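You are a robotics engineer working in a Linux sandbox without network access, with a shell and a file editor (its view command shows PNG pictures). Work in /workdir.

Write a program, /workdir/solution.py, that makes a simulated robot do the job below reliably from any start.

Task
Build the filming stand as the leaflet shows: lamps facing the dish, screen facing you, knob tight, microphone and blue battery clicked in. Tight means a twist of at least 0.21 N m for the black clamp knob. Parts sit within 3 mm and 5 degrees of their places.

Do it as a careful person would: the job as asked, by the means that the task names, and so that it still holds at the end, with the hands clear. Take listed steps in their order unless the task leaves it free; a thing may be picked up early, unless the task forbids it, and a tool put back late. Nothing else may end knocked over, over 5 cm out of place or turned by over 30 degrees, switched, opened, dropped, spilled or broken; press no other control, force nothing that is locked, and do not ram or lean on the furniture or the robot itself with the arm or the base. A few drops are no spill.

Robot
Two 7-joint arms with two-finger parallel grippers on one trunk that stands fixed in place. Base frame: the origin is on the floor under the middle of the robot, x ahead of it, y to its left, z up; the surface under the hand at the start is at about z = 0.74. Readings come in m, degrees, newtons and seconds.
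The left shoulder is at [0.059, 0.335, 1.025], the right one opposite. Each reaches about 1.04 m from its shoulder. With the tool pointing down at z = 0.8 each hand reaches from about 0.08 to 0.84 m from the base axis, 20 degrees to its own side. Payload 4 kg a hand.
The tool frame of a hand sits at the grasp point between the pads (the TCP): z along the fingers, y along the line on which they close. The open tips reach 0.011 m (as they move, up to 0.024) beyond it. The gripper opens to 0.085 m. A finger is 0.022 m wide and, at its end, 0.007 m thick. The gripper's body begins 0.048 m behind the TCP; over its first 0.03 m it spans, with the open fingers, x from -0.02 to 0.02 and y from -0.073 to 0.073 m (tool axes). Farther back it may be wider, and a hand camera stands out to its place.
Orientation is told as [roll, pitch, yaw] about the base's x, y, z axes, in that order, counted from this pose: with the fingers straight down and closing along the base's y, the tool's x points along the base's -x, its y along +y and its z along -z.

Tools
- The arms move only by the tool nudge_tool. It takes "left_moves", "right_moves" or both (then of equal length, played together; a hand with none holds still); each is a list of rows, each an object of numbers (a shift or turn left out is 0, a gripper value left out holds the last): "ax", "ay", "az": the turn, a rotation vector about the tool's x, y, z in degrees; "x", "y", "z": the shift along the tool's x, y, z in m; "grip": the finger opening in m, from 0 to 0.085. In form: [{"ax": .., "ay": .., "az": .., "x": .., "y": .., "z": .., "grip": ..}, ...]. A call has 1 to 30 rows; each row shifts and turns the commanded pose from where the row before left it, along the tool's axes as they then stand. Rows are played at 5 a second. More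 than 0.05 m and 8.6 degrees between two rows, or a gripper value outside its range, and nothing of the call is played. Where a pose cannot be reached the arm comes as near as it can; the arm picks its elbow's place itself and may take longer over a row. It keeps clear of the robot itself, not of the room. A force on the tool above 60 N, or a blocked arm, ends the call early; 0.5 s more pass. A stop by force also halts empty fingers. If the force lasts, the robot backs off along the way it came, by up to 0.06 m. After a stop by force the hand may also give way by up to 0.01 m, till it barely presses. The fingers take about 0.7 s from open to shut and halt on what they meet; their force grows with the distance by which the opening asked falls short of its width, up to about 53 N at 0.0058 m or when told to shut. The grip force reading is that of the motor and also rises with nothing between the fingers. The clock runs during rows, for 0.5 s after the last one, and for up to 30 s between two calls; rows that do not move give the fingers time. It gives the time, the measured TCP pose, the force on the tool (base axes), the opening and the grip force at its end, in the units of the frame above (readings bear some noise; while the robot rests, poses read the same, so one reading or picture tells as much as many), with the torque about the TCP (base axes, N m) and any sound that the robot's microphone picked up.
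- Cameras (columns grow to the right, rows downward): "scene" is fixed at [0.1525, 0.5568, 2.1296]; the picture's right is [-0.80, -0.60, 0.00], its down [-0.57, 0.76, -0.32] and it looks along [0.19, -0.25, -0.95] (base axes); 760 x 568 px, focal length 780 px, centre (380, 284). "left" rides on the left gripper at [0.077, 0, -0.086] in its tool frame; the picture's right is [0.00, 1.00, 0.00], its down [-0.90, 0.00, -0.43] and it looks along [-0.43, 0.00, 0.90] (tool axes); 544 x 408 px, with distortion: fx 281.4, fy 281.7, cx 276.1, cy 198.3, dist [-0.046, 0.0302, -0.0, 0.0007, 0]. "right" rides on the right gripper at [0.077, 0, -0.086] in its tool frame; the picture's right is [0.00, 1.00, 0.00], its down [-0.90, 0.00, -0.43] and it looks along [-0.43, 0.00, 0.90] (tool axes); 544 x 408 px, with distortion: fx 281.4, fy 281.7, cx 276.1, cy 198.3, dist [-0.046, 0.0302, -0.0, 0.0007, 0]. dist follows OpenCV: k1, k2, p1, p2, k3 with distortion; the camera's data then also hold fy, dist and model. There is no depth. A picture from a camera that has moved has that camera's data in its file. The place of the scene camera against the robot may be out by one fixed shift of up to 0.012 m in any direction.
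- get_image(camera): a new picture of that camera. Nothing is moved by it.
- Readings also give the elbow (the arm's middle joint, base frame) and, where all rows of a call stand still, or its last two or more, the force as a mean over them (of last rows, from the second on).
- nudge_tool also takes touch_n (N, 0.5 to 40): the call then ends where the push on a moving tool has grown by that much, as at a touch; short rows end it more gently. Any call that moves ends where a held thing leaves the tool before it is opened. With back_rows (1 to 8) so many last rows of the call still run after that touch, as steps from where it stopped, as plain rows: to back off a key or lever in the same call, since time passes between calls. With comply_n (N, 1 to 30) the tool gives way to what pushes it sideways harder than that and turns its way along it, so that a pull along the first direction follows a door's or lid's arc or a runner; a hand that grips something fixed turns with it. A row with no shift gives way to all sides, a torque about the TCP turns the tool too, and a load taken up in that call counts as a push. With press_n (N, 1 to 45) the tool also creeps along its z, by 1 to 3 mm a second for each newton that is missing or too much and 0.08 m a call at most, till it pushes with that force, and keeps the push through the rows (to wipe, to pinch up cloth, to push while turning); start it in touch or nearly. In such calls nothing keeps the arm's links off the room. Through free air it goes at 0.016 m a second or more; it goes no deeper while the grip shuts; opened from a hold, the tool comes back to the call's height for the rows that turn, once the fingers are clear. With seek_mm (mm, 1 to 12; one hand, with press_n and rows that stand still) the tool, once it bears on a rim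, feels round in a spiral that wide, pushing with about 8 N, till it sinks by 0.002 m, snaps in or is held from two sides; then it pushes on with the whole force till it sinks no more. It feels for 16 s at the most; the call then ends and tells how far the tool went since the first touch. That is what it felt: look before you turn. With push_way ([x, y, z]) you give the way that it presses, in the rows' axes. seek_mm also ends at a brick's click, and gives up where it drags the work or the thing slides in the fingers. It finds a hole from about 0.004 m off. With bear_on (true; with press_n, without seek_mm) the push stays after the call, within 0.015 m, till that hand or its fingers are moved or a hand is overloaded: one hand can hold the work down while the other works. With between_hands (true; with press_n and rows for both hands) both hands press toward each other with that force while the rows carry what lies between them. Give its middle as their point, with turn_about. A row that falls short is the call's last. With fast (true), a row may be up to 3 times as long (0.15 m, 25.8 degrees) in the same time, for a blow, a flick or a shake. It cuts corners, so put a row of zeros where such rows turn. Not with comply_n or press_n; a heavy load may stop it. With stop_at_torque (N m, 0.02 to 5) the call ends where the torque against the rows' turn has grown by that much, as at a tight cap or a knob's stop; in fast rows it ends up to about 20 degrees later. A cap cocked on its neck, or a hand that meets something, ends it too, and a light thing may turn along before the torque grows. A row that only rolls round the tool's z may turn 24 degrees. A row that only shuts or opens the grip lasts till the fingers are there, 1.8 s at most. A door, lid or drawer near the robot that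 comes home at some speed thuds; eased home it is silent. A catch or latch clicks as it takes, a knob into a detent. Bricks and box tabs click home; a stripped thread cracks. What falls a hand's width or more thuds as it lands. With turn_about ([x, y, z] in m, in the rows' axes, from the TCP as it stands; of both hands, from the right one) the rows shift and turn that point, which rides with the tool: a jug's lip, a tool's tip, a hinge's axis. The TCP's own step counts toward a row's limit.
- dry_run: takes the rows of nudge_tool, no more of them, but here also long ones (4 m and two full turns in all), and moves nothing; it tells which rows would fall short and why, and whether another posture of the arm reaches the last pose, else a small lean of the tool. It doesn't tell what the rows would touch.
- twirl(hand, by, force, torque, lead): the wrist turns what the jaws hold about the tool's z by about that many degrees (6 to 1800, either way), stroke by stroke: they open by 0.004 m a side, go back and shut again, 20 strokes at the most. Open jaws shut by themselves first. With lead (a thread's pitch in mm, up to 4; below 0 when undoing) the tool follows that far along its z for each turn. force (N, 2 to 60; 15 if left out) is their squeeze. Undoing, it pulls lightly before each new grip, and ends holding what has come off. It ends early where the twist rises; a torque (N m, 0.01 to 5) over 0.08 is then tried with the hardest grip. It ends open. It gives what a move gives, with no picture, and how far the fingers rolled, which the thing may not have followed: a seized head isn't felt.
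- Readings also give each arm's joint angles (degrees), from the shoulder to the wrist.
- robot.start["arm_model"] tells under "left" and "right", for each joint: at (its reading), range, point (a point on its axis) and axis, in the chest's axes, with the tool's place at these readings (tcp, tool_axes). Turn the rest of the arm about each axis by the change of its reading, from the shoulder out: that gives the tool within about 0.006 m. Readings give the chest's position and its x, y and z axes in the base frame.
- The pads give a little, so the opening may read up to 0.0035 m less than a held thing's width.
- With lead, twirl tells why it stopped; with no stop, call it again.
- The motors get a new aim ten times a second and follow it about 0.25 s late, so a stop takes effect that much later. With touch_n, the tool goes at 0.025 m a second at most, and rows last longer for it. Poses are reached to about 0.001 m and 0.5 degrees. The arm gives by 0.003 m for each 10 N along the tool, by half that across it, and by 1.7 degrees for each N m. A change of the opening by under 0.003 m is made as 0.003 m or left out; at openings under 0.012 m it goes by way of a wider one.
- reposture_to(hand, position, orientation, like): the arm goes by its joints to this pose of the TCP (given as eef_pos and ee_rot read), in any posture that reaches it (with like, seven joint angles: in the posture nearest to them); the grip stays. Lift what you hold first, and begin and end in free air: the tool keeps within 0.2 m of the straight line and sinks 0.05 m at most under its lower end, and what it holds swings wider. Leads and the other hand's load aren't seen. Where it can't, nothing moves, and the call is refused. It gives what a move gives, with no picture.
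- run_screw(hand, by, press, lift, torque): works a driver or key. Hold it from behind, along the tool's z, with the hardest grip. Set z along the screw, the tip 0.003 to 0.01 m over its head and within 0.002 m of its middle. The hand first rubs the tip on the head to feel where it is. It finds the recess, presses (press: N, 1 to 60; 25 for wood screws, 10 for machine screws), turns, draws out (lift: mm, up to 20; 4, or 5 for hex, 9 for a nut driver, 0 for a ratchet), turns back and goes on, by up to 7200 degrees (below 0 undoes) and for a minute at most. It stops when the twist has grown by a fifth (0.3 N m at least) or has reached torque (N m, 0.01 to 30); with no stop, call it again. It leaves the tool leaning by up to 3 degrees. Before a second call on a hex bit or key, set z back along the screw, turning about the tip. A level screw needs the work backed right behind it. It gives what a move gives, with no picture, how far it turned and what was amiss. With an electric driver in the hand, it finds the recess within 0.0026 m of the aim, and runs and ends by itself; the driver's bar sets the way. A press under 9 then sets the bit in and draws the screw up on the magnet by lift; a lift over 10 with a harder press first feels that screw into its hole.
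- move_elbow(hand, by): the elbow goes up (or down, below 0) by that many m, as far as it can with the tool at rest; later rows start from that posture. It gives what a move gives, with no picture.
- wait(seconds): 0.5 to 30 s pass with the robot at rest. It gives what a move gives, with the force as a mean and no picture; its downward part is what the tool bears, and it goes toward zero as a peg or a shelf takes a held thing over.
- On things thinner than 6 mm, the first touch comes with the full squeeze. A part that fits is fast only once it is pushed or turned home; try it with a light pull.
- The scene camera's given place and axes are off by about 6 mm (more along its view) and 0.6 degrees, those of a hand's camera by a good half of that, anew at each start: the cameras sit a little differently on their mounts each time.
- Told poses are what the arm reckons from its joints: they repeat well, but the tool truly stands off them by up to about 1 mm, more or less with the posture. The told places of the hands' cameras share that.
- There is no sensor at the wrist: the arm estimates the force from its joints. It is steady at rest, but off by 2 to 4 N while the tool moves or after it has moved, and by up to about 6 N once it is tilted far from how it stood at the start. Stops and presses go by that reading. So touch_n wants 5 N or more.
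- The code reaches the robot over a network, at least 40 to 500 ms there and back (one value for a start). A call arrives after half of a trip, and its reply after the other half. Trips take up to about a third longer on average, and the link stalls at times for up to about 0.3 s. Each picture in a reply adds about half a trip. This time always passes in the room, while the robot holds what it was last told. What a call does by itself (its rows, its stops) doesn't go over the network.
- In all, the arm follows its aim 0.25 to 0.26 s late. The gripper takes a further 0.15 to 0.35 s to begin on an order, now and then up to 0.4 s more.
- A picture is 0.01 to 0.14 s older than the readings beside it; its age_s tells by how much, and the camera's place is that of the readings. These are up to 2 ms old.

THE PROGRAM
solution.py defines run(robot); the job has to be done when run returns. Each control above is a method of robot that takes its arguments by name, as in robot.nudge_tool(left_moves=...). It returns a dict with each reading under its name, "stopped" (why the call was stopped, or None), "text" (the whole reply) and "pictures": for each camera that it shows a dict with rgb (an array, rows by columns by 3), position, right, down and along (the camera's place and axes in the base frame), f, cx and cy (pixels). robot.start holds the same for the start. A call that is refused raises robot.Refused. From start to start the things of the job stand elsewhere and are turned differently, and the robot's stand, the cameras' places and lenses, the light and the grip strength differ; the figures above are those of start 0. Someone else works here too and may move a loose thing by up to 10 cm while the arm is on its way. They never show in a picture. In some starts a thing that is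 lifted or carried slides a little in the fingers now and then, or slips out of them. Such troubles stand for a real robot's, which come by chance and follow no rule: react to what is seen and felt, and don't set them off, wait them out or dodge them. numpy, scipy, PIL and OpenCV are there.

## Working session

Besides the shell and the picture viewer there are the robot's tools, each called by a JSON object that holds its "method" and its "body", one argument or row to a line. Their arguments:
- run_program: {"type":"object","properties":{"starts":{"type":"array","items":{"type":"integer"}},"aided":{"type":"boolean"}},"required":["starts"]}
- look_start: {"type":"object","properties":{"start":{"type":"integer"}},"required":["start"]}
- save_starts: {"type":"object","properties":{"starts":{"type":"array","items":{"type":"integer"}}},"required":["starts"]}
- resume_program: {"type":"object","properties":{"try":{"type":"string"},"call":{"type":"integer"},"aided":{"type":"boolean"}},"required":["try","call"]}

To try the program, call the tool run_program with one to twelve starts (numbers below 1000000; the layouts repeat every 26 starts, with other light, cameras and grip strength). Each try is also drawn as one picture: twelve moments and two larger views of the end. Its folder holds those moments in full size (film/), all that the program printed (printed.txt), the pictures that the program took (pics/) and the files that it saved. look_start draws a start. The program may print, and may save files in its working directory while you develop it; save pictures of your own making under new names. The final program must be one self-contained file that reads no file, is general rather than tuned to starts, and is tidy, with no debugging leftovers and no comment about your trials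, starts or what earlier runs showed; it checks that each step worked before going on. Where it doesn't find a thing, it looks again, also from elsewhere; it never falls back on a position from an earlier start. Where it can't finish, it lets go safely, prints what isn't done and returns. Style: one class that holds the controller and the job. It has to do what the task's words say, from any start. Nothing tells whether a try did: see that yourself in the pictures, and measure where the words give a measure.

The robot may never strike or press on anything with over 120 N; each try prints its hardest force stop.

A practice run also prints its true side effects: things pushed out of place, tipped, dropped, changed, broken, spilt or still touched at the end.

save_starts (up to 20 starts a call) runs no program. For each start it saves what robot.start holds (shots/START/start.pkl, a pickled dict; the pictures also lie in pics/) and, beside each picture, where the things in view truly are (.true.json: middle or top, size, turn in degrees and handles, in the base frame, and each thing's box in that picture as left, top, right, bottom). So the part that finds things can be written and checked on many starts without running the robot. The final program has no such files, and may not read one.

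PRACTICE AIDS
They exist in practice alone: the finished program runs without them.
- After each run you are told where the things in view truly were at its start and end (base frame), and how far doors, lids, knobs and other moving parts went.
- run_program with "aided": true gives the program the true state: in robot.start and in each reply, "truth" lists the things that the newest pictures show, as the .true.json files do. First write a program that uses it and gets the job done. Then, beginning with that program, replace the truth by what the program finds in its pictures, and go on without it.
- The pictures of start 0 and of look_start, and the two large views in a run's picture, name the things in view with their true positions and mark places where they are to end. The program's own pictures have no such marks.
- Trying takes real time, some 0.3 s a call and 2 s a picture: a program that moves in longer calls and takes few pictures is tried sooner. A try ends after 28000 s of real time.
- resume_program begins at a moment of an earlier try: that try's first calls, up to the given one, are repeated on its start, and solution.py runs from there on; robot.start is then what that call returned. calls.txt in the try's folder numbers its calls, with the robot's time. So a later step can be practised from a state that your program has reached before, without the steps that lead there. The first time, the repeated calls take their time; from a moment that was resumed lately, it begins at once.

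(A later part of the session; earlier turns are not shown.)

```bash
cd /workdir && sed -n 430,850p src/e_job.py
```

```text
        for _ in range(40):
            totals = {hand: picks.costs[hand].min(1) + places.costs[hand].min(1) for hand in HANDS}
            hand = min(HANDS, key=lambda h: totals[h].min())
            g = np.argmin(totals[hand])
            if totals[hand][g] > 7 and passing is None:
                passing = self.plan_passing(part, grasps, starts, goals, picks, places, obstacles) or False
            if not np.isfinite(totals[hand][g]) or (passing and passing.cost < totals[hand][g]):
                break
            s, grasp = np.argmin(picks.costs[hand][g]), chosen(grasps, g)
            p = np.argmin(places.costs[hand][g] + 0.6 * (angle_of(inverse(starts[s]) @ goals) / 180) ** 2)
            if self.can_go(hand, part, grasp, [picks.tools[g, s], places.tools[g, p]], obstacles):
                return Record(cost=totals[hand][g], hand=hand, grasp=grasp, start=starts[s], goal=goals[p], second=None)
            failed, k = (places, p) if self.can_go(hand, part, grasp, [picks.tools[g, s]], obstacles) else (picks, s)
            apart = inverse(failed.tools[g, k]) @ failed.tools
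            failed.costs[hand][(angle_of(apart) < 10) & (np.linalg.norm(apart[..., :3, 3], axis=-1) < 0.012)] = np.inf
        return passing or None

    def plan_passing(self, part, grasps, starts, goals, picks, places, obstacles):
        """A plan in which one hand lifts the part and the other takes it over in the air, or None."""
        pairs = [(cost, giver, a, b) for giver in HANDS
                 for cost, a, b in passing_pairs(grasps, picks.costs[giver].min(1), places.costs[OTHER[giver]].min(1) + grasps.cost)]
        for cost, giver, a, b in sorted(pairs)[:10]:
            taker, first, second = OTHER[giver], chosen(grasps, a), chosen(grasps, b)
            s, p = np.argmin(picks.costs[giver][a]), np.argmin(places.costs[taker][b])
            for meeting in meeting_poses(self.arms, {giver: first, taker: second}, part.shape, obstacles)[:4]:
                if (self.can_go(giver, part, first, [picks.tools[a, s], meeting @ first.pose], obstacles)
                        and self.can_go(taker, part, second, [meeting @ second.pose, places.tools[b, p]], obstacles)):
                    return Record(cost=cost + 4, hand=giver, grasp=first, start=starts[s], goal=goals[p], second=second, meeting=meeting)
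        return None

    def spare_places(self, part):
        """Poses in which the part would lie flat on a free patch of a tray, and what each costs."""
        grid = grid_between((-0.12, -0.12, 0), (0.12, 0.12, 0), (0.03, 0.03, 1)).reshape(-1, 3)
        spots = np.vstack([apply(self.furniture[name].pose, grid + SHAPES[name].floor * EZ) for name in ('grey tray', 'beige tray')])
        r = turn(EZ, np.arange(0, 360, 30)) @ levelled(part.shape, part.pose)
        lying = pose(r, -((part.shape.corners - part.shape.middle) @ r[0, 2]).min() * EZ - r @ part.shape.middle)
        goals = shifted(lying, spots[:, None]).reshape(-1, 4, 4)
        gaps = box_gaps(part.shape.hull, goals, self.scenery(part)[1], 0.05)
        middles = np.repeat(spots, len(r), 0)
        rim = np.tile(np.repeat(np.abs(grid).max(1), len(r)), 2) + 0.8 * part.shape.radius - 0.13
        costs = (((0.05 - gaps) / 0.02) ** 2 + (np.maximum(rim, 0) / 0.02) ** 2
                 + 3 * np.linalg.norm(middles - part.pose[:3, 3], axis=1)
                 + (np.maximum(0.24 - np.abs(middles[:, 1] - self.built['base'].pose[1, 3]), 0) / 0.03) ** 2)
        best = np.argsort(np.where(gaps > 0.01, costs, np.inf))[:min(np.sum(gaps > 0.01), 30)]
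        return goals[best], costs[best]

    # ----- Taking, passing and putting down -------------------------------------------------------

    def close_on(self, hand, part, grasp):
        """Shuts the fingers on a part and notes how it is held."""
        self.grip(hand, max(grasp.width - 0.003, 0) if grasp.edgewise else 0)
        if not max(0.3 * grasp.width, grasp.width - 0.006) < self.opening(hand) < grasp.width + 0.005:
            self.grip(hand, min(grasp.width + 0.016, OPEN))
            raise RuntimeError(f'the {hand} hand did not get hold of the {part.kind}')
        short = (inverse(part.pose @ grasp.pose) @ self.tools[hand])[:3, 3] * (1, 0, 1)
        part.grasp = Record(**{**vars(grasp), 'pose': grasp.pose @ pose(position=short)})
        self.held[hand] = part

    def take(self, hand, part, grasp):
        """Looks at a part from above, comes down round it and grips it."""
        self.rest(OTHER[hand])
        if self.opening(hand) < OPEN - 0.005:
            self.grip(hand, OPEN)
        above = cleared(hand_boxes(OPEN), part.pose @ grasp.pose, joined(self.scenery()))
        self.travel(hand, above)
        view, part.doubtful = self.look(hand), True
        belief, freedom = (STANDING, ON_TABLE) if part.shape.floor else (LYING, np.diag([0.2, 0.2, 1, 1, 1, 0]))
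        found = refitted(part.shape, part.pose, [view], self.known(part), belief, 0.003, freedom)
        if found.edges < 0.33 or found.colours < 0.25 or found.moved > 0.008:
            raise RuntimeError(f'the {part.kind} is not as it was')
        part.pose = found.pose
        tool = part.pose @ grasp.pose
        opening = best_opening(grasp.width, tool, self.scenery(part)[1])
        self.shift_to(hand, shifted(tool, (above[2, 3] - tool[2, 3]) * EZ), opening=opening)
        if self.feel_to(hand, tool) > 0.004:
            raise RuntimeError(f'the {hand} hand met something on its way down to the {part.kind}')
        self.close_on(hand, part, grasp)
        part.doubtful = False

    def pass_over(self, giver, plan):
        """Holds the part out, and lets the other hand take it."""
        part, taker = self.held[giver], OTHER[giver]
        self.travel(giver, plan.meeting @ part.grasp.pose)
        self.see_held(giver, self.look(giver))
        back = pose(position=-0.06 * EZ)
        if self.opening(taker) < OPEN - 0.005:
            self.grip(taker, OPEN)
        self.travel(taker, part.pose @ plan.second.pose @ back)
        found = refitted(part.shape, part.pose, [self.look(taker)], self.known(part), spreads(1, 1, 1.2, 1.2), 0.002, ANYHOW)
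        if found.edges > 0.3:
            part.grasp.pose = inverse(found.pose) @ self.tools[giver]
            part.pose = found.pose
        tool = part.pose @ plan.second.pose
        self.shift_to(taker, tool @ back, opening=min(plan.second.width + 0.014, OPEN))
        if self.feel_to(taker, tool) > 0.004:
            raise RuntimeError(f'the {taker} hand could not reach round the {part.kind}')
        self.check_hold(giver)
        width = part.grasp.width
        self.close_on(taker, part, plan.second)
        del self.held[giver]
        self.grip(giver, min(width + 0.014, OPEN))
        self.shift_to(giver, self.tools[giver] @ back, 0.012)
        self.check_hold(taker)
        self.rest(giver)

    def fetch(self, part, plan):
        """Carries out a plan as far as holding the part in the hand that is to place it, and returns that hand."""
        part.pose = plan.start
        self.take(plan.hand, part, plan.grasp)
        self.rise(plan.hand)
        if plan.second is None:
            return plan.hand
        self.pass_over(plan.hand, plan)
        return OTHER[plan.hand]

    def put_down(self, hand, goal):
        part = self.held[hand]
        self.travel(hand, cleared(self.body(hand), goal @ part.grasp.pose, joined(self.scenery(part))))
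        self.feel_to(hand, shifted(goal @ part.grasp.pose, -0.012 * EZ), 6)
        self.let_go(hand)
        part.doubtful = True
        self.rise(hand, 0.05)

    def set_aside(self, part):
        """Takes a part that is in the way to a free patch of a tray."""
        plan = self.plan_transfer(part, *self.spare_places(part))
        if plan is None:
            raise RuntimeError(f'the {part.kind} is in the way and cannot be moved')
        self.put_down(self.fetch(part, plan), plan.goal)
        self.find_again(part)

    def free_hand(self, hand):
        """After a trouble: puts down what the hand holds, or else opens it, and takes it clear."""
        part = self.held.get(hand)
        if part and part.shape.floor:
            self.let_go(hand)
            part.doubtful = True
        elif part:
            self.rise(hand, 0.01)
            goals, extra = self.spare_places(part)
            grasp = Record(**{name: np.array([value]) for name, value in vars(part.grasp).items()})
            options = grasp_options({hand: self.arms[hand]}, grasp, goals, *self.scenery(part), 85, 45)
            costs, obstacles = options.costs[hand][0] + extra, joined(self.scenery(part))
            for k in np.argsort(costs)[:12]:
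                if np.isfinite(costs[k]) and self.can_go(hand, part, part.grasp, [options.tools[0, k]], obstacles, True):
                    return self.put_down(hand, goals[k])
            return self.put_down(hand, shifted(part.pose, apply(goals[0], part.shape.middle) - apply(part.pose, part.shape.middle)))
        if box_gaps(self.body(hand), self.tools[hand], joined(self.scenery()))[0] < 0.015:
            self.rise(hand)

    # ----- The leaflet's steps --------------------------------------------------------------------

    def place_base(self):
        """Slides the base within easy reach and turns its front to the robot."""
        base = self.built['base']
        trays = [self.furniture[name].pose[:3, 3] for name in ('grey tray', 'beige tray')]
        while True:
            amiss = wrapped(FACING_YAW - heading(base.pose[:3, 0]))
            target = np.array([max(self.edge + 0.112, min(base.pose[0, 3], 0.55)), np.mean(trays, 0)[1]])
            if abs(amiss) < 10 and base.pose[0, 3] < target[0] + 0.025:
                return
            hand, grasp, way, blocking = self.plan_base(target, amiss)
            if not blocking:
                break
            self.set_aside(blocking[0])
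        self.take(hand, base, grasp)
        tools = way @ base.grasp.pose
        tools[:, 2, 3] += 0.0005 * angle_between(way[:, :3, 2], EZ)
        path = np.concatenate([straight_way(a, b, 0.008, 3) for a, b in zip([self.tools[hand], *tools], tools)])
        self.play(hand, rows_along(self.tools[hand], path) + [{}, {}])
        self.let_go(hand)
        base.pose = pose(turn(EZ, heading(base.pose[:3, 0])), [*base.pose[:2, 3], TABLE])
        self.rise(hand, 0.05)
        self.find_base_again()
        if abs(wrapped(FACING_YAW - heading(base.pose[:3, 0]))) > 10 or base.pose[0, 3] > target[0] + 0.025:
            raise RuntimeError('the base did not come all the way')

    def plan_base(self, target, amiss):
        """The hand, the grasp and the way for the base, and the loose parts that lie in that way."""
        base, grasps = self.built['base'], grasps_of('base')
        fixed = joined(placed(thing.shape.hull, thing.pose) for thing in self.furniture.values() if thing is not base)
        loose = [part for part in self.parts if part.pose is not None]
        boxes = [placed(part.shape.hull, part.pose) for part in loose]
        swings = [amiss] + [amiss - 360 * np.sign(amiss)] * (abs(amiss) > 150)
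        ways = sorted((base_way(base.pose, target, by, base.shape.hull, fixed, joined(boxes), self.edge) for by in swings), key=lambda way: way[0])
        ground, others = self.scenery(base)
        grasps = chosen(grasps, (grasps.cost < 0.4) & (grasps.pose[:, 2, 2] < -0.8))
        for _, way in ways:
            options = grasp_options(self.arms, grasps, way[::3], ground, joined([others, some(placed(base.shape.hull, base.pose), [])]), 45, 25)
            costs = np.array([options.costs[hand].mean(1) + 3 * grasps.cost + 0.5 * np.abs(grasps.pose[:, 0, 1]) for hand in HANDS])
            costs[:, box_gaps(hand_boxes(0.045), grasps.pose, some(base.shape.hull, [0, 2, 3, 4])) < 0.003] = np.inf
            for h, g in zip(*np.unravel_index(np.argsort(costs, None)[:40], costs.shape)):
                hand, grasp = HANDS[h], chosen(grasps, g)
                above = shifted(base.pose @ grasp.pose, 0.06 * EZ)
                route = np.isfinite(costs[h, g]) and plan_route(self.arms[hand], self.joints(hand), self.tools[hand], above, hand_boxes(OPEN), joined(self.scenery()))
                if route and followed(self.arms[hand], route.joints, np.concatenate([[base.pose], way]) @ grasp.pose) is not None:
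                    gaps = [box_gaps(base.shape.hull, np.concatenate([[base.pose], way]), one) for one in boxes]
                    return hand, grasp, way, [part for part, gap in zip(loose, gaps) if gap[1:].min() < min(MM, gap[0] - 2 * MM)]
        raise RuntimeError('there is no way to move the base')

    def seat_of(self, step):
        return self.built[step.host].pose @ step.seat

    def height_over_seat(self, part, step):
        """How far the part stands above its seat; infinite if it isn't in line with it."""
        local = inverse(self.seat_of(step)) @ nearest_alike(part.shape, part.pose, self.seat_of(step))
        return local[2, 3] if np.linalg.norm(local[:2, 3]) < 0.005 and angle_of(local) < 9 else np.inf

    def plan_step(self, step):
        """The loose part that is the easiest to bring to the step's seat, and the plan; clears the way if need be."""
        parts = [part for part in self.parts if part.kind == step.kind and self.is_loose(part)]
        goals = self.seat_of(step) @ SHAPES[step.kind].symmetries
        extra, usable = np.zeros(len(goals)), None
        if step.kind == 'knob':
            poses = grasps_of('knob').pose
            usable = (poses[:, 2, 2] < -0.999) & (np.abs(poses[:, 0, 3]) < MM)
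        elif step.depth > 0.012:
            goals = np.concatenate([goals, shifted(goals, (step.depth - 0.009) * EZ)])
            extra = np.r_[extra, extra + 1.5]
        seen = [part for part in parts if not part.doubtful]
        plans = [(self.plan_transfer(part, goals, extra, usable), part) for part in seen]
        plans = [(plan, part) for plan, part in plans if plan]
        if plans:
            return min(plans, key=lambda item: item[0].cost)[::-1]
        for part in seen:
            near = [other for other in self.parts if other is not part and other.pose is not None and self.is_loose(other)]
            near.sort(key=lambda other: box_gaps(other.shape.hull, other.pose, placed(part.shape.hull, part.pose), 0.1)[0])
            for without in ([other] for other in near[:3]):
                if self.plan_transfer(part, goals, extra, usable, without):
                    self.set_aside(without[0])
                    return self.plan_step(step)
        for part in parts:
            part.doubtful = True
        raise RuntimeError(f'there is no way to take a {step.kind} to its place')

    def hover_pose(self, hand, step, goal):
        """A tool pose over the seat from which the camera sees the host past the held part."""
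        part, host = self.held[hand], self.built[step.host]
        obstacles, body = joined(self.scenery(part)), self.body(hand)
        above = cleared(body, goal @ part.grasp.pose, obstacles, step.depth + 0.015)
        back = unit(-above[:3, 0] * (1, 1, 0))
        mouth = apply(host.pose, host.shape.points)
        mouth = mouth[np.argsort(np.linalg.norm(mouth - apply(self.seat_of(step), step.depth * EZ), axis=1))[:80]]
        best, least = above, np.inf
        for shift, lift in itertools.product((0, 0.015, 0.03, 0.045), (0, 0.02)):
            tool = shifted(above, shift * back + lift * EZ)
            screens = placed(joined([placed(part.shape.hull, inverse(part.grasp.pose)), finger_boxes(part.grasp.width)]), tool)
            cost = boxes_hide(screens, apply(tool, MOUNT[:3, 3]), mouth).mean() + 6 * (shift + lift)
            if cost < least and box_gaps(body, tool, obstacles)[0] > 0.012 and strain(self.arms[hand], tool) < strain(self.arms[hand], above) + 1:
                best, least = tool, cost
        return best

    def aim(self, hand, step, goal):
        """Looks at the held part and at its host, and returns the part's seat as it now shows."""
        view = self.look(hand)
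        self.see_held(hand, view)
        self.see_stand(view, step.host)
        return nearest_alike(self.held[hand].shape, self.seat_of(step), goal)

    def insert(self, hand, step, goal):
        """Lowers the held part into its seat, as deep as the fingers may go, and returns how far above it it stands."""
        part = self.held[hand]
        for attempt in range(3):
            self.travel(hand, self.hover_pose(hand, step, goal))
            goal = self.aim(hand, step, goal)
            up = goal[:3, 2]
            tool = goal @ part.grasp.pose
            self.shift_to(hand, shifted(tool, (self.tools[hand][:3, 3] - tool[:3, 3]) @ up * up))
            self.feel_to(hand, shifted(tool, (step.depth + 0.005) * up))
            goal = self.aim(hand, step, goal)
            tool, up = goal @ part.grasp.pose, goal[:3, 2]
            heights = np.arange(0, max(step.depth - 0.005, MM), MM)
            free = np.isfinite(crowding(np.full(len(heights), part.grasp.width), shifted(tool, heights[:, None] * up), *self.scenery(part)))
            if not free.any() and step.kind != 'knob':
                raise RuntimeError(f'the {part.kind} sits too badly in the hand')
            lowest = heights[np.argmax(free)]
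            self.shift_to(hand, shifted(tool, (step.depth + 0.003) * up))
            height = self.press_in(hand, step, tool, up, lowest)
            if height < step.depth - 0.004 or step.depth < 0.01:
                return height
            self.rise(hand, 0.015)
        raise RuntimeError(f'the {part.kind} does not go into its seat')

    def press_in(self, hand, step, tool, up, lowest):
        """Goes down until the part bears, and feels round for the hole if it bears on the rim."""
        def height():
            return (self.tools[hand][:3, 3] - tool[:3, 3]) @ up

        def lower(force):
            self.feel_to(hand, shifted(self.tools[hand], (lowest - (0.002 if lowest == 0 else 0) - height()) * up), force)

        lower(6)
        if step.depth > 0.01 and height() > step.depth - 0.004:
            self.play(hand, [{}], press_n=10, seek_mm=3, push_way=(-up @ self.tools[hand][:3, :3]).tolist())
        if step.depth > 0.01 and lowest + 0.002 < height() < step.depth - 0.001:
            lower(10)
        return height()

    def tighten(self, hand):
        """Screws the knob down until the twist has risen to what is asked."""
        knob = self.held.pop(hand)
        knob.doubtful, start = True, self.tools[hand][2, 3]
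        for _ in range(6):
            reply = self.call('twirl', hand=hand, by=1800, force=20, torque=KNOB_TWIST, lead=KNOB_PITCH)
            if reply['stopped']:
                break
        knob.pose = shifted(knob.pose, (self.tools[hand][2, 3] - start) * EZ)
        if 'torque asked' not in str(reply['stopped']):
            raise RuntimeError(f'the knob did not get tight: {reply["stopped"]}')

    def push_home(self, hand, part, step):
        """Pushes on the part's top with the shut fingertips; tells whether it clicked, and how high it then stands."""
        seat = self.seat_of(step)
        top = apply(part.pose, step.press) if not part.shape.reversible else apply(nearest_alike(part.shape, part.pose, seat), step.press)
        yaws = heading(seat[:3, 1]) + np.arange(0, 360, 180 if step.kind in ('head', 'camera') else 30)
        yaw, pitch = np.array(list(itertools.product(yaws, (0, -12, 12, -24, 24)))).T
        r = tool_rotation(yaw, pitch)
        tools = pose(r, top - r @ (tip_reach(0) * EZ) - 0.009 * np.sign(-r[:, 2, :1] * (pitch != 0)[:, None]) * r[:, :, 0])
        costs = (strain(self.arms[hand], shifted(tools, 0.02 * EZ)) + (pitch / 12) ** 2 + (angle_of(inverse(self.tools[hand]) @ tools) / 150) ** 2
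                 + crowding(np.zeros(len(tools)), shifted(tools, (self.height_over_seat(part, step) + MM) * -EZ), *self.scenery(part)))
        self.grip(hand, 0)
        for k in np.argsort(costs)[:8]:
            route = np.isfinite(costs[k]) and self.route(hand, shifted(tools[k], 0.02 * EZ))
            if route:
                break
        else:
            raise RuntimeError(f'there is no way to push on the {part.kind}')
        self.follow(hand, route)
        self.shift_to(hand, shifted(tools[k], 0.012 * EZ))
        way, was = (-EZ @ tools[k][:3, :3]).tolist(), self.height_over_seat(part, step)
        self.feel_to(hand, shifted(tools[k], -(was + 0.004) * EZ), 8)
        clicked = 'click' in str(self.readings.get('heard'))
        for force in (20, 32, 45) if step.clicks else (14,):
            if not clicked:
                self.play(hand, [{}] * 8, press_n=force, push_way=way)
                clicked = 'click' in str(self.readings.get('heard'))
        height = was + self.tools[hand][2, 3] - tools[k][2, 3]
        self.shift_to(hand, shifted(self.tools[hand], 0.045 * EZ), 0.012)
        return clicked, height

    def see_seated(self, hand, part, step):
        """Looks at a part that has just been let go of, and returns how far above its seat it stands."""
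        seat = self.seat_of(step)
        if self.opening(hand) < OPEN - 0.005 and box_gaps(hand_boxes(OPEN), self.tools[hand], self.obstacles(hand))[0] > 0.008:
            self.grip(hand, OPEN)
        view, others = self.look(hand), self.known(part)
        self.see_stand(view, step.host)
        seat = self.seat_of(step)
        poses = seat @ pose(position=np.arange(0, step.depth, 0.003)[:, None] * EZ)
        poses = poses[np.unique([0, np.argmax(pose_scores(part.shape, poses, [view], MM).sum(0))])]
        results = [judged(part.shape, fitted(part.shape, t, [view], others, spreads(1.5, 2, 0.7, 1), 3, about=t[:3, 3]), [view], others) for t in poses]
        found = results[-1] if results[-1].evidence > 1.15 * results[0].evidence + 5 else results[0]
        if found.edges < 0.3 or found.colours < 0.25:
            raise RuntimeError(f'the {part.kind} does not show in its seat')
        part.pose = found.pose
        return self.height_over_seat(part, step)

    def fit_part(self, step):
        """One step of the leaflet: fetches the part, puts it in, pushes it home and checks it."""
        part, plan = self.plan_step(step)
        hand = self.fetch(part, plan)
        self.insert(hand, step, plan.goal)
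        if step.kind == 'knob':
            self.tighten(hand)
        else:
            self.let_go(hand)
        part.doubtful = True
        self.rise(hand, 0.04)
        self.finish_part(hand, part, step)

    def finish_part(self, hand, part, step):
        height = self.see_seated(hand, part, step)
        if step.kind not in ('dish', 'knob') and np.isfinite(height) and (step.clicks or height > 0.002):
            clicked, _ = self.push_home(hand, part, step)
            height = self.see_seated(hand, part, step)
            if step.clicks and not clicked and height > 0.0015:
                raise RuntimeError(f'the {part.kind} did not click in')
        if height > (0.005 if step.kind == 'dish' else 0.003):
            raise RuntimeError(f'the {part.kind} is not home')
        part.pose, part.doubtful = shifted(part.pose, -height * EZ), False
        self.built[step.name] = part

    def persist(self, name, action, kind=None):
        """Tries an action a few times, freeing the hands and looking again after each trouble."""
        for attempt in range(6):
            try:
                for hand in HANDS if attempt else ():
                    self.free_hand(hand)
                if self.built['base'].doubtful:
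                    self.find_base_again()
                for part in self.parts:
                    if part.doubtful and self.is_loose(part) and (part.kind == kind or part.pose is not None):
                        self.find_again(part)
                return action()
            except RuntimeError as trouble:
                print(f'{name}: {trouble}')
        raise RuntimeError(f'gave up on the {name}')

    def build(self):
        self.find_everything()
        self.persist('base', self.place_base)
        for step in STEPS:
            self.persist(step.name, functools.partial(self.fit_part, step), step.kind)

    def run(self):
        try:
            self.build()
        except RuntimeError as trouble:
            print(trouble)
        for hand in HANDS:
            try:
                self.free_hand(hand)
                self.rest(hand)
            except RuntimeError as trouble:
                print(trouble)
        undone = [step.name for step in STEPS if step.name not in self.built]
        print('Not done: ' + ', '.join(undone) if undone else 'The filming stand is built.')


def run(robot):
    StandBuilder(robot).run()
```

```bash
cd /workdir && cat src/c_z_search.py
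```

```text
# ---------------------------------------------------------------------------------------------
# Finding things: colours say roughly where, then many poses are tried against the pictures.
# ---------------------------------------------------------------------------------------------

def sphere_points(count):
    heights = 1 - 2 * (np.arange(count) + 0.5) / count
    return turn(EZ, 137.508 * np.arange(count)) @ EX * np.sqrt(1 - heights ** 2)[:, None] + heights[:, None] * EZ


SIGHTS = sphere_points(240).astype(np.float32)
CHANCE = np.random.default_rng(0)


def spaced(weights, count):
    total = np.cumsum(weights)
    return np.searchsorted(total, (np.arange(count) + 0.5) / count * total[-1])


def aspects(shape):
    """For each line of sight, a fixed number of the edge and skin samples that the shape shows along it."""
    if not hasattr(shape, 'aspects'):
        count, rows = 48 if shape.radius < 0.08 else 120, []
        for sight in SIGHTS:
            eye = shape.middle + max(0.3, 3 * shape.radius) * sight
            lengths = facing_weights(shape, eye) * shape.lengths * np.sqrt(1.001 - (shape.tangents @ sight) ** 2)
            lengths[lengths > 0] *= ~shape_hides(shape, np.eye(4), eye, shape.points[lengths > 0])
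            areas = np.maximum(shape.skin_normals @ sight, 0)
            areas[areas > 0] *= ~boxes_hide(shape.solids, eye, shape.skin[areas > 0])
            edges, skin = spaced(lengths, count), spaced(areas, count)
            rows.append((np.vstack([shape.points[edges], shape.skin[skin]]).T, shape.tangents[edges].T,
                         shape.skin_paints[skin], lengths.sum(), areas.sum()))
        points, tangents, paints, lengths, areas = map(np.array, zip(*rows))
        shape.aspects = Record(points=points.astype(np.float32), tangents=tangents.astype(np.float32), paints=paints,
                               lengths=lengths / lengths.mean(), areas=areas / areas.mean(), count=count)
    return shape.aspects


def lookups(view, x, y, depth):
    """Rows and columns for coordinates in the camera's frame, and whether the view shows these points."""
    x, y = x / np.maximum(depth, 1e-3), y / np.maximum(depth, 1e-3)
    square = np.minimum(x * x + y * y, 4)
    gain = 1 + square * (float(view.dist[0]) + square * float(view.dist[1]))
    column, row = [(v * gain * float(f) + float(c + 0.5)).astype(np.int32) for v, f, c in zip((x, y), view.focal, view.centre)]
    shown = (depth > 0.02) & (column >= 0) & (column < view.size[0]) & (row >= 0) & (row < view.size[1])
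    row, column = row * shown, column * shown
    return row, column, shown & (depth < view.blind_depths[row // CELL, column // CELL])


def pose_scores(shape, poses, views, blur):
    """How well each pose goes with the views, by edges (within `blur` metres) and by colours; up to about 1 each."""
    table, totals, weight = aspects(shape), np.zeros((2, len(poses))), np.full(len(poses), 0.3)
    count = table.count
    for view in views:
        local = (inverse(view.camera) @ poses).astype(np.float32)
        r, p = local[:, :3, :3], local[:, :3, 3:]
        aspect = np.argmax((-(np.swapaxes(p, 1, 2) @ r)[:, 0] - shape.middle.astype(np.float32)) @ SIGHTS.T, 1)
        x, y, depth = np.swapaxes(r @ table.points[aspect] + p, 0, 1)
        row, column, shown = lookups(view, x, y, depth)
        tx, ty, tz = np.swapaxes(r @ table.tangents[aspect], 0, 1)
        bins = np.round(np.arctan2(ty * depth[:, :count] - y[:, :count] * tz, tx * depth[:, :count] - x[:, :count] * tz)
                        * np.float32(8 / np.pi)).astype(np.int32) & 7
        spread = np.hypot(1, blur * view.focal[0] / max(np.linalg.norm(p[0]), 0.1))
        edges = closeness(spread)[view.distances[bins, row[:, :count], column[:, :count]]]
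        colours = PAINT_TABLES[table.paints[aspect], view.tones[row[:, count:], column[:, count:]]]
        totals[0] += table.lengths[aspect] * np.mean((edges - 0.3) * shown[:, :count], 1) / 0.7
        totals[1] += table.areas[aspect] * np.mean((colours - 0.5) * shown[:, count:], 1) / 0.5
        weight += shown.mean(1)
    return totals / weight.max()


def paint_map(view, paint, known):
    """How well each pixel goes with a paint, less what the known things, given as (shape, pose), account for."""
    explained = np.zeros(view.tones.shape, np.float32)
    for shape, t in known:
        if PAINT_TABLES[list(PAINTS).index(paint)] @ shape.tones > 1:
            row, column, shown = lookups(view, *apply(inverse(view.camera) @ t, shape.skin).T)
            cover = np.zeros(view.blind_depths.shape, np.uint8)
            cover[row[shown] // CELL, column[shown] // CELL] = 1
            cover = cv2.dilate(cover, np.ones((3, 3), np.uint8)).repeat(CELL, 0).repeat(CELL, 1)
            explained = np.maximum(explained, cover * shape.tones[view.tones])
    return PAINT_TABLES[list(PAINTS).index(paint), view.tones] * (1 - explained)


def colour_votes(views, paint, points, known=()):
    """The share of the views in which each point lies on a paint."""
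    total, count = np.zeros(points.shape[:-1]), np.full(points.shape[:-1], 0.7)
    for view in views:
        row, column, shown = lookups(view, *np.moveaxis(apply(inverse(view.camera), points).astype(np.float32), -1, 0))
        total += paint_map(view, paint, known)[row, column] * shown
        count += shown
    return total / count


def grid_between(low, high, steps):
    return np.stack(np.meshgrid(*[np.arange(a, b + 1e-6, s) for a, b, s in zip(low, high, steps)], indexing='ij'), -1)


def colour_spots(shape, views, known, low, high):
    """Places between two corners where the views agree on a spot of the shape's paint, the likeliest first."""
    step = np.clip(shape.radius / 6, 0.005, 0.012)
    grid = grid_between(low, high, (step, step, 0.011))
    votes, width = colour_votes(views, shape.paint, grid, known) ** 2, 0.4 * shape.radius / step
    field = (cv2.GaussianBlur(votes, (0, 0), width) - 0.7 * cv2.GaussianBlur(votes, (0, 0), 2.5 * width)).reshape(votes.shape)
    first = field.max()
    while field.max() > max(0.15 * first, 0.005):
        spot = grid[np.unravel_index(np.argmax(field), field.shape)]
        field[np.linalg.norm(grid[:, :, 0, :2] - spot[:2], axis=-1) < max(0.8 * shape.radius, 0.02)] = 0
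        yield spot


def best_views(views, point, most):
    """Those views that show a point best."""
    def worth(view):
        probes = point + 0.012 * np.vstack([np.eye(3), -np.eye(3)])
        return lookups(view, *apply(inverse(view.camera), probes).T)[2].mean() ** 2 / np.linalg.norm(view.camera[:3, 3] - point)

    worths = np.array([worth(view) for view in views])
    return [views[k] for k in np.argsort(-worths)[:most] if worths[k] > 0]


def pose_distances(shape, poses, t):
    """How far poses are from t, in metres at the shape's rim; what looks the same counts as the same."""
    shift = np.linalg.norm(apply(poses, shape.middle[None])[:, 0] - apply(t, shape.middle), axis=-1)
    traces = np.einsum('nij,kij->nk', poses[:, :3, :3], t[:3, :3] @ shape.symmetries[:, :3, :3]).max(1)
    return shift + shape.radius * np.sqrt(np.maximum(3 - traces, 0))


def best_distinct(shape, poses, scores, apart, count):
    left, chosen = np.argsort(-scores)[:40 * count], []
    while len(left) and len(chosen) < count:
        chosen.append(left[0])
        left = left[pose_distances(shape, poses[left], poses[left[0]]) > apart]
    return poses[chosen]


def scattered(shape, poses, count, size, freedom):
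    """Copies of the poses, turned and shifted at random by about `size` metres along the free axes."""
    poses = np.repeat(poses, count, 0)
    changes = CHANCE.normal(size=(len(poses), 6)) * size * CHANCE.uniform(0.2, 1.2, (len(poses), 1)) @ freedom
    changes[::count] = 0
    r = Rotation.from_rotvec(changes[:, :3] * 1.3 / shape.radius).as_matrix() @ poses[:, :3, :3]
    return pose(r, apply(poses, shape.middle[None])[:, 0] + changes[:, 3:] - r @ shape.middle)


ON_TABLE, SLIDING, ANYHOW = np.diag([0.0, 0, 1, 1, 1, 0]), np.diag([0, 0, 0.1, 1, 1, 0]), np.eye(6)


def narrowed(shape, poses, views, size, freedom, count=3):
    """The few best poses that a search with ever smaller steps reaches from the given ones."""
    for keep in (30, 22, 16, 12, 8, 6, count):
        scores = pose_scores(shape, poses, views, 0.6 * size).sum(0)
        best = best_distinct(shape, poses, scores, 0.3 * shape.radius, keep)
        poses, size = scattered(shape, best, 400 // keep, size, freedom), max(0.68 * size, 0.7 * MM)
    return best


FACES = np.array([swing(way, EZ) for way in (EZ, -EZ, EX, -EX, EY, -EY)])
QUARTER_TURNS = np.concatenate([turn(EZ, yaw) @ FACES for yaw in (0, 90, 180, 270)])


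def floor_heights(known, points):
    """The height of the table, or of the board that lies on it, under each point."""
    heights = np.full(len(points), TABLE)
    for shape, t in known:
        if shape.floor:
            heights[(np.abs(apply(inverse(t), points)[:, :2]) < shape.hull.halves[0, :2]).all(1)] = TABLE + shape.floor
    return heights


def lying_poses(shape, yaw_step):
    """The different ways in which a shape lies flat at height 0, with its middle over the origin."""
    poses = []
    for face, yaw in itertools.product(FACES, range(0, 360, yaw_step)):
        r = turn(EZ, yaw) @ face
        t = pose(r, -((shape.corners - shape.middle) @ face[2]).min() * EZ - r @ shape.middle)
        if not poses or pose_distances(shape, np.array(poses), t).min() > 0.14 * shape.radius:
            poses.append(t)
    return np.array(poses)


def swept_spots(shape, views, known, low, high):
    """Places where the shape fits best when it is tried all over whatever has its paint."""
    step, lying = max(0.22 * shape.radius, 0.006), lying_poses(shape, 20)
    points = grid_between(low, high, (step, step, 1)).reshape(-1, 3)
    points[:, 2] = floor_heights(known, points)
    points = points[colour_votes(views, shape.paint, points + 0.01 * EZ, [item for item in known if not item[0].floor]) > 0.35]
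    tiles, scores = (points[:, :2] // 0.08) @ (1, 100), np.zeros(len(points))
    for tile in np.unique(tiles):
        here = points[tiles == tile]
        poses = shifted(lying, here[:, None]).reshape(-1, 4, 4)
        edges, colours = pose_scores(shape, poses, best_views(views, here.mean(0), 6), 0.45 * step)
        scores[tiles == tile] = (edges + np.minimum(colours, 0.5)).reshape(len(here), -1).max(1)
    while scores.max(initial=0) > 0.3:
        spot = points[np.argmax(scores)]
        scores[np.linalg.norm(points - spot, axis=1) < 0.8 * shape.radius] = 0
        yield spot + 0.015 * EZ


def judged(shape, t, views, others=()):
    """The evidence for a pose, and the shares of its edges and of its colours that the views bear out."""
    due, found = edge_match(shape, t, views, others)
    shown = matching = 0
    for view in views:
        eye = view.camera[:3, 3]
        points = apply(t, shape.skin)
        areas = np.sum(unit(eye - points) * (shape.skin_normals @ t[:3, :3].T), 1)
        row, column, seen = lookups(view, *apply(inverse(view.camera), points).T)
        index = np.nonzero(seen & (areas > 0))[0]
        index = index[::len(index) // 250 + 1]
        index = index[~hidden(view, points[index], others) & ~boxes_hide(placed(shape.solids, t), eye, points[index])]
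        shown += areas[index].sum()
        matching += areas[index] @ PAINT_TABLES[shape.skin_paints[index], view.tones[row[index], column[index]]]
    edges, colours = found / (due + 20), matching / (shown + 1)
    return Record(pose=t, due=due, edges=edges, colours=colours, evidence=(found - 0.25 * due) * colours)


def is_plausible(found):
    return found.due > 60 and found.edges > 0.36 and found.colours > 0.45


def is_certain(found):
    return found.due > 300 and found.edges > 0.54 and found.colours > 0.6


def fits_from(shape, guesses, views, known, size, freedom=ANYHOW, belief=FREE):
    """The judged poses that the search and the fit reach from the guesses."""
    return [judged(shape, fitted(shape, t, views, known, belief), views, known) for t in narrowed(shape, guesses, views, size, freedom)]


def best_of(shape, results):
    """The result with the most evidence; its `lead` tells how far ahead of other poses it is."""
    best = max(results, key=lambda found: found.evidence)
    rivals = [found.evidence for found in results if pose_distances(shape, found.pose[None], best.pose)[0] > 0.5 * shape.radius]
    best.lead = 1 - max(rivals + [0]) / max(best.evidence, 1)
    return best


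def fit_at(shape, spot, views, known):
    """The best pose round a spot: lying flat, leaning, or one of these the other way round."""
    floors = np.unique(floor_heights(known, spot + 0.7 * shape.radius * FACES[:, 2]))
    guesses = np.concatenate([shifted(lying_poses(shape, 10), [*spot[:2], floor]) for floor in floors])
    size, results = 0.2 * shape.radius, []
    for spread, freedom in (([0, 0, 0.3, 1, 1, 0], ON_TABLE), ([1.6, 1.6, 0.3, 0.7, 0.7, 0.5], ANYHOW)):
        results += fits_from(shape, scattered(shape, guesses, 1500 // len(guesses) + 1, size, np.diag(spread)), views, known, size, freedom)
    best = best_of(shape, results)
    if best.edges > 0.3:
        flips = best.pose @ pose(QUARTER_TURNS, shape.middle - QUARTER_TURNS @ shape.middle)
        flips = flips[pose_distances(shape, flips, best.pose) > 0.5 * shape.radius]
        results += fits_from(shape, scattered(shape, flips, 60, size, np.diag([0.2, 0.2, 0.2, 1, 1, 1])), views, known, 0.6 * size)
    return best_of(shape, results)


def is_buried(shape, t, known):
    """Whether a pose would have the shape sunk in the table or in something else."""
    points = apply(t, shape.skin[::len(shape.skin) // 400 + 1])
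    sunk = points[:, 2] < TABLE - 3 * MM
    for other, where in known:
        sunk |= boxes_hold(placed(other.hull if len(other.drums) else other.solids, where), points, MM)
        if other is shape and pose_distances(shape, where[None], t)[0] < 0.4 * shape.radius:
            return True
    return sunk.mean() > 0.05


def search(shape, views, known, low, high):
    """The likeliest pose of a loose part between two corners, or None."""
    results = []
    for spot in itertools.chain(*[itertools.islice(spots(shape, views, known, low, high), most)
                                  for spots, most in ((colour_spots, 3), (swept_spots, 6))]):
        near = best_views(views, spot, 8)
        if len(near) > 1:
            found = fit_at(shape, spot, near, known)
            if is_plausible(found) and not is_buried(shape, found.pose, known):
                results.append(found)
                if is_certain(found):
                    break
    return max(results, key=lambda found: found.edges * found.colours * min(found.due, 400), default=None)


def search_board(shape, views, known, low, high):
    """The likeliest pose of the base or a tray between two corners, or None."""
    best, most = None, 0.68
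    for spot in itertools.islice(colour_spots(shape, views, known, [*low, TABLE + 0.012], [*high, TABLE + 0.012]), 4):
        guesses = pose(turn(EZ, np.arange(0, 360, 5)), [*spot[:2], TABLE])
        poses = narrowed(shape, scattered(shape, guesses, 20, 0.25 * shape.radius, SLIDING), views, 0.15 * shape.radius, ON_TABLE)
        edges, colours = pose_scores(shape, poses[:1], views, 0.004)[:, 0]
        if edges > most and colours > 0.1:
            best, most = poses[0], edges
        if most > 0.82:
            break
    return best


def search_leaflet(views, known, about):
    """The leaflet leans back, faces the robot and stands somewhere about a point; None if it doesn't show."""
    shape = SHAPES['leaflet']
    guesses = pose(turn(EZ, np.arange(-130, -49, 5)) @ turn(EX, -30), [*about, TABLE + MM])
    poses = narrowed(shape, scattered(shape, guesses, 200, 0.08, SLIDING), views, 0.03, ON_TABLE)
    along = pose(position=np.arange(-0.25, 0.25, 0.004)[:, None] * EX)
    poses = narrowed(shape, (poses[:, None] @ along).reshape(-1, 4, 4), views, 0.008, ON_TABLE)
    return poses[0] if pose_scores(shape, poses[:1], views, 0.006)[0, 0] > 0.35 else None


def table_edge(views, low, high):
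    """How near to the robot the table's wood reaches between two corners."""
    grid = grid_between([*low, TABLE], [*high, TABLE], (0.004, 0.02, 1))[:, :, 0]
    wooden = np.mean(colour_votes(views, 'wood', grid) > 0.5, 1) > 0.35
    return grid[np.argmax(wooden), 0, 0] if wooden.any() else high[0]


def refitted(shape, t, views, known, belief, size, freedom, about=None):
    """A pose measured anew: the fit from where it was, unless a search `size` metres round it does clearly better."""
    near = judged(shape, fitted(shape, t, views, known, belief, 3, about=about), views, known)
    far = narrowed(shape, scattered(shape, t[None], 600, size, freedom), views, 0.5 * size, freedom, 1)[0]
    far = judged(shape, fitted(shape, far, views, known, belief, about=about), views, known)
    best = far if far.evidence > near.evidence + 0.15 * abs(near.evidence) + 5 else near
    best.moved = pose_distances(shape, best.pose[None], t)[0]
    return best


def nearest_alike(shape, t, like):
    """Of the poses in which a shape looks as it does at t, the one turned most like `like`."""
    alike = t @ shape.symmetries
    t = alike[np.argmin(angle_of(inverse(like) @ alike))]
    return t @ pose(turn(EZ, heading((inverse(t) @ like)[:, 0]))) if shape.folds == ROUND else t
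```

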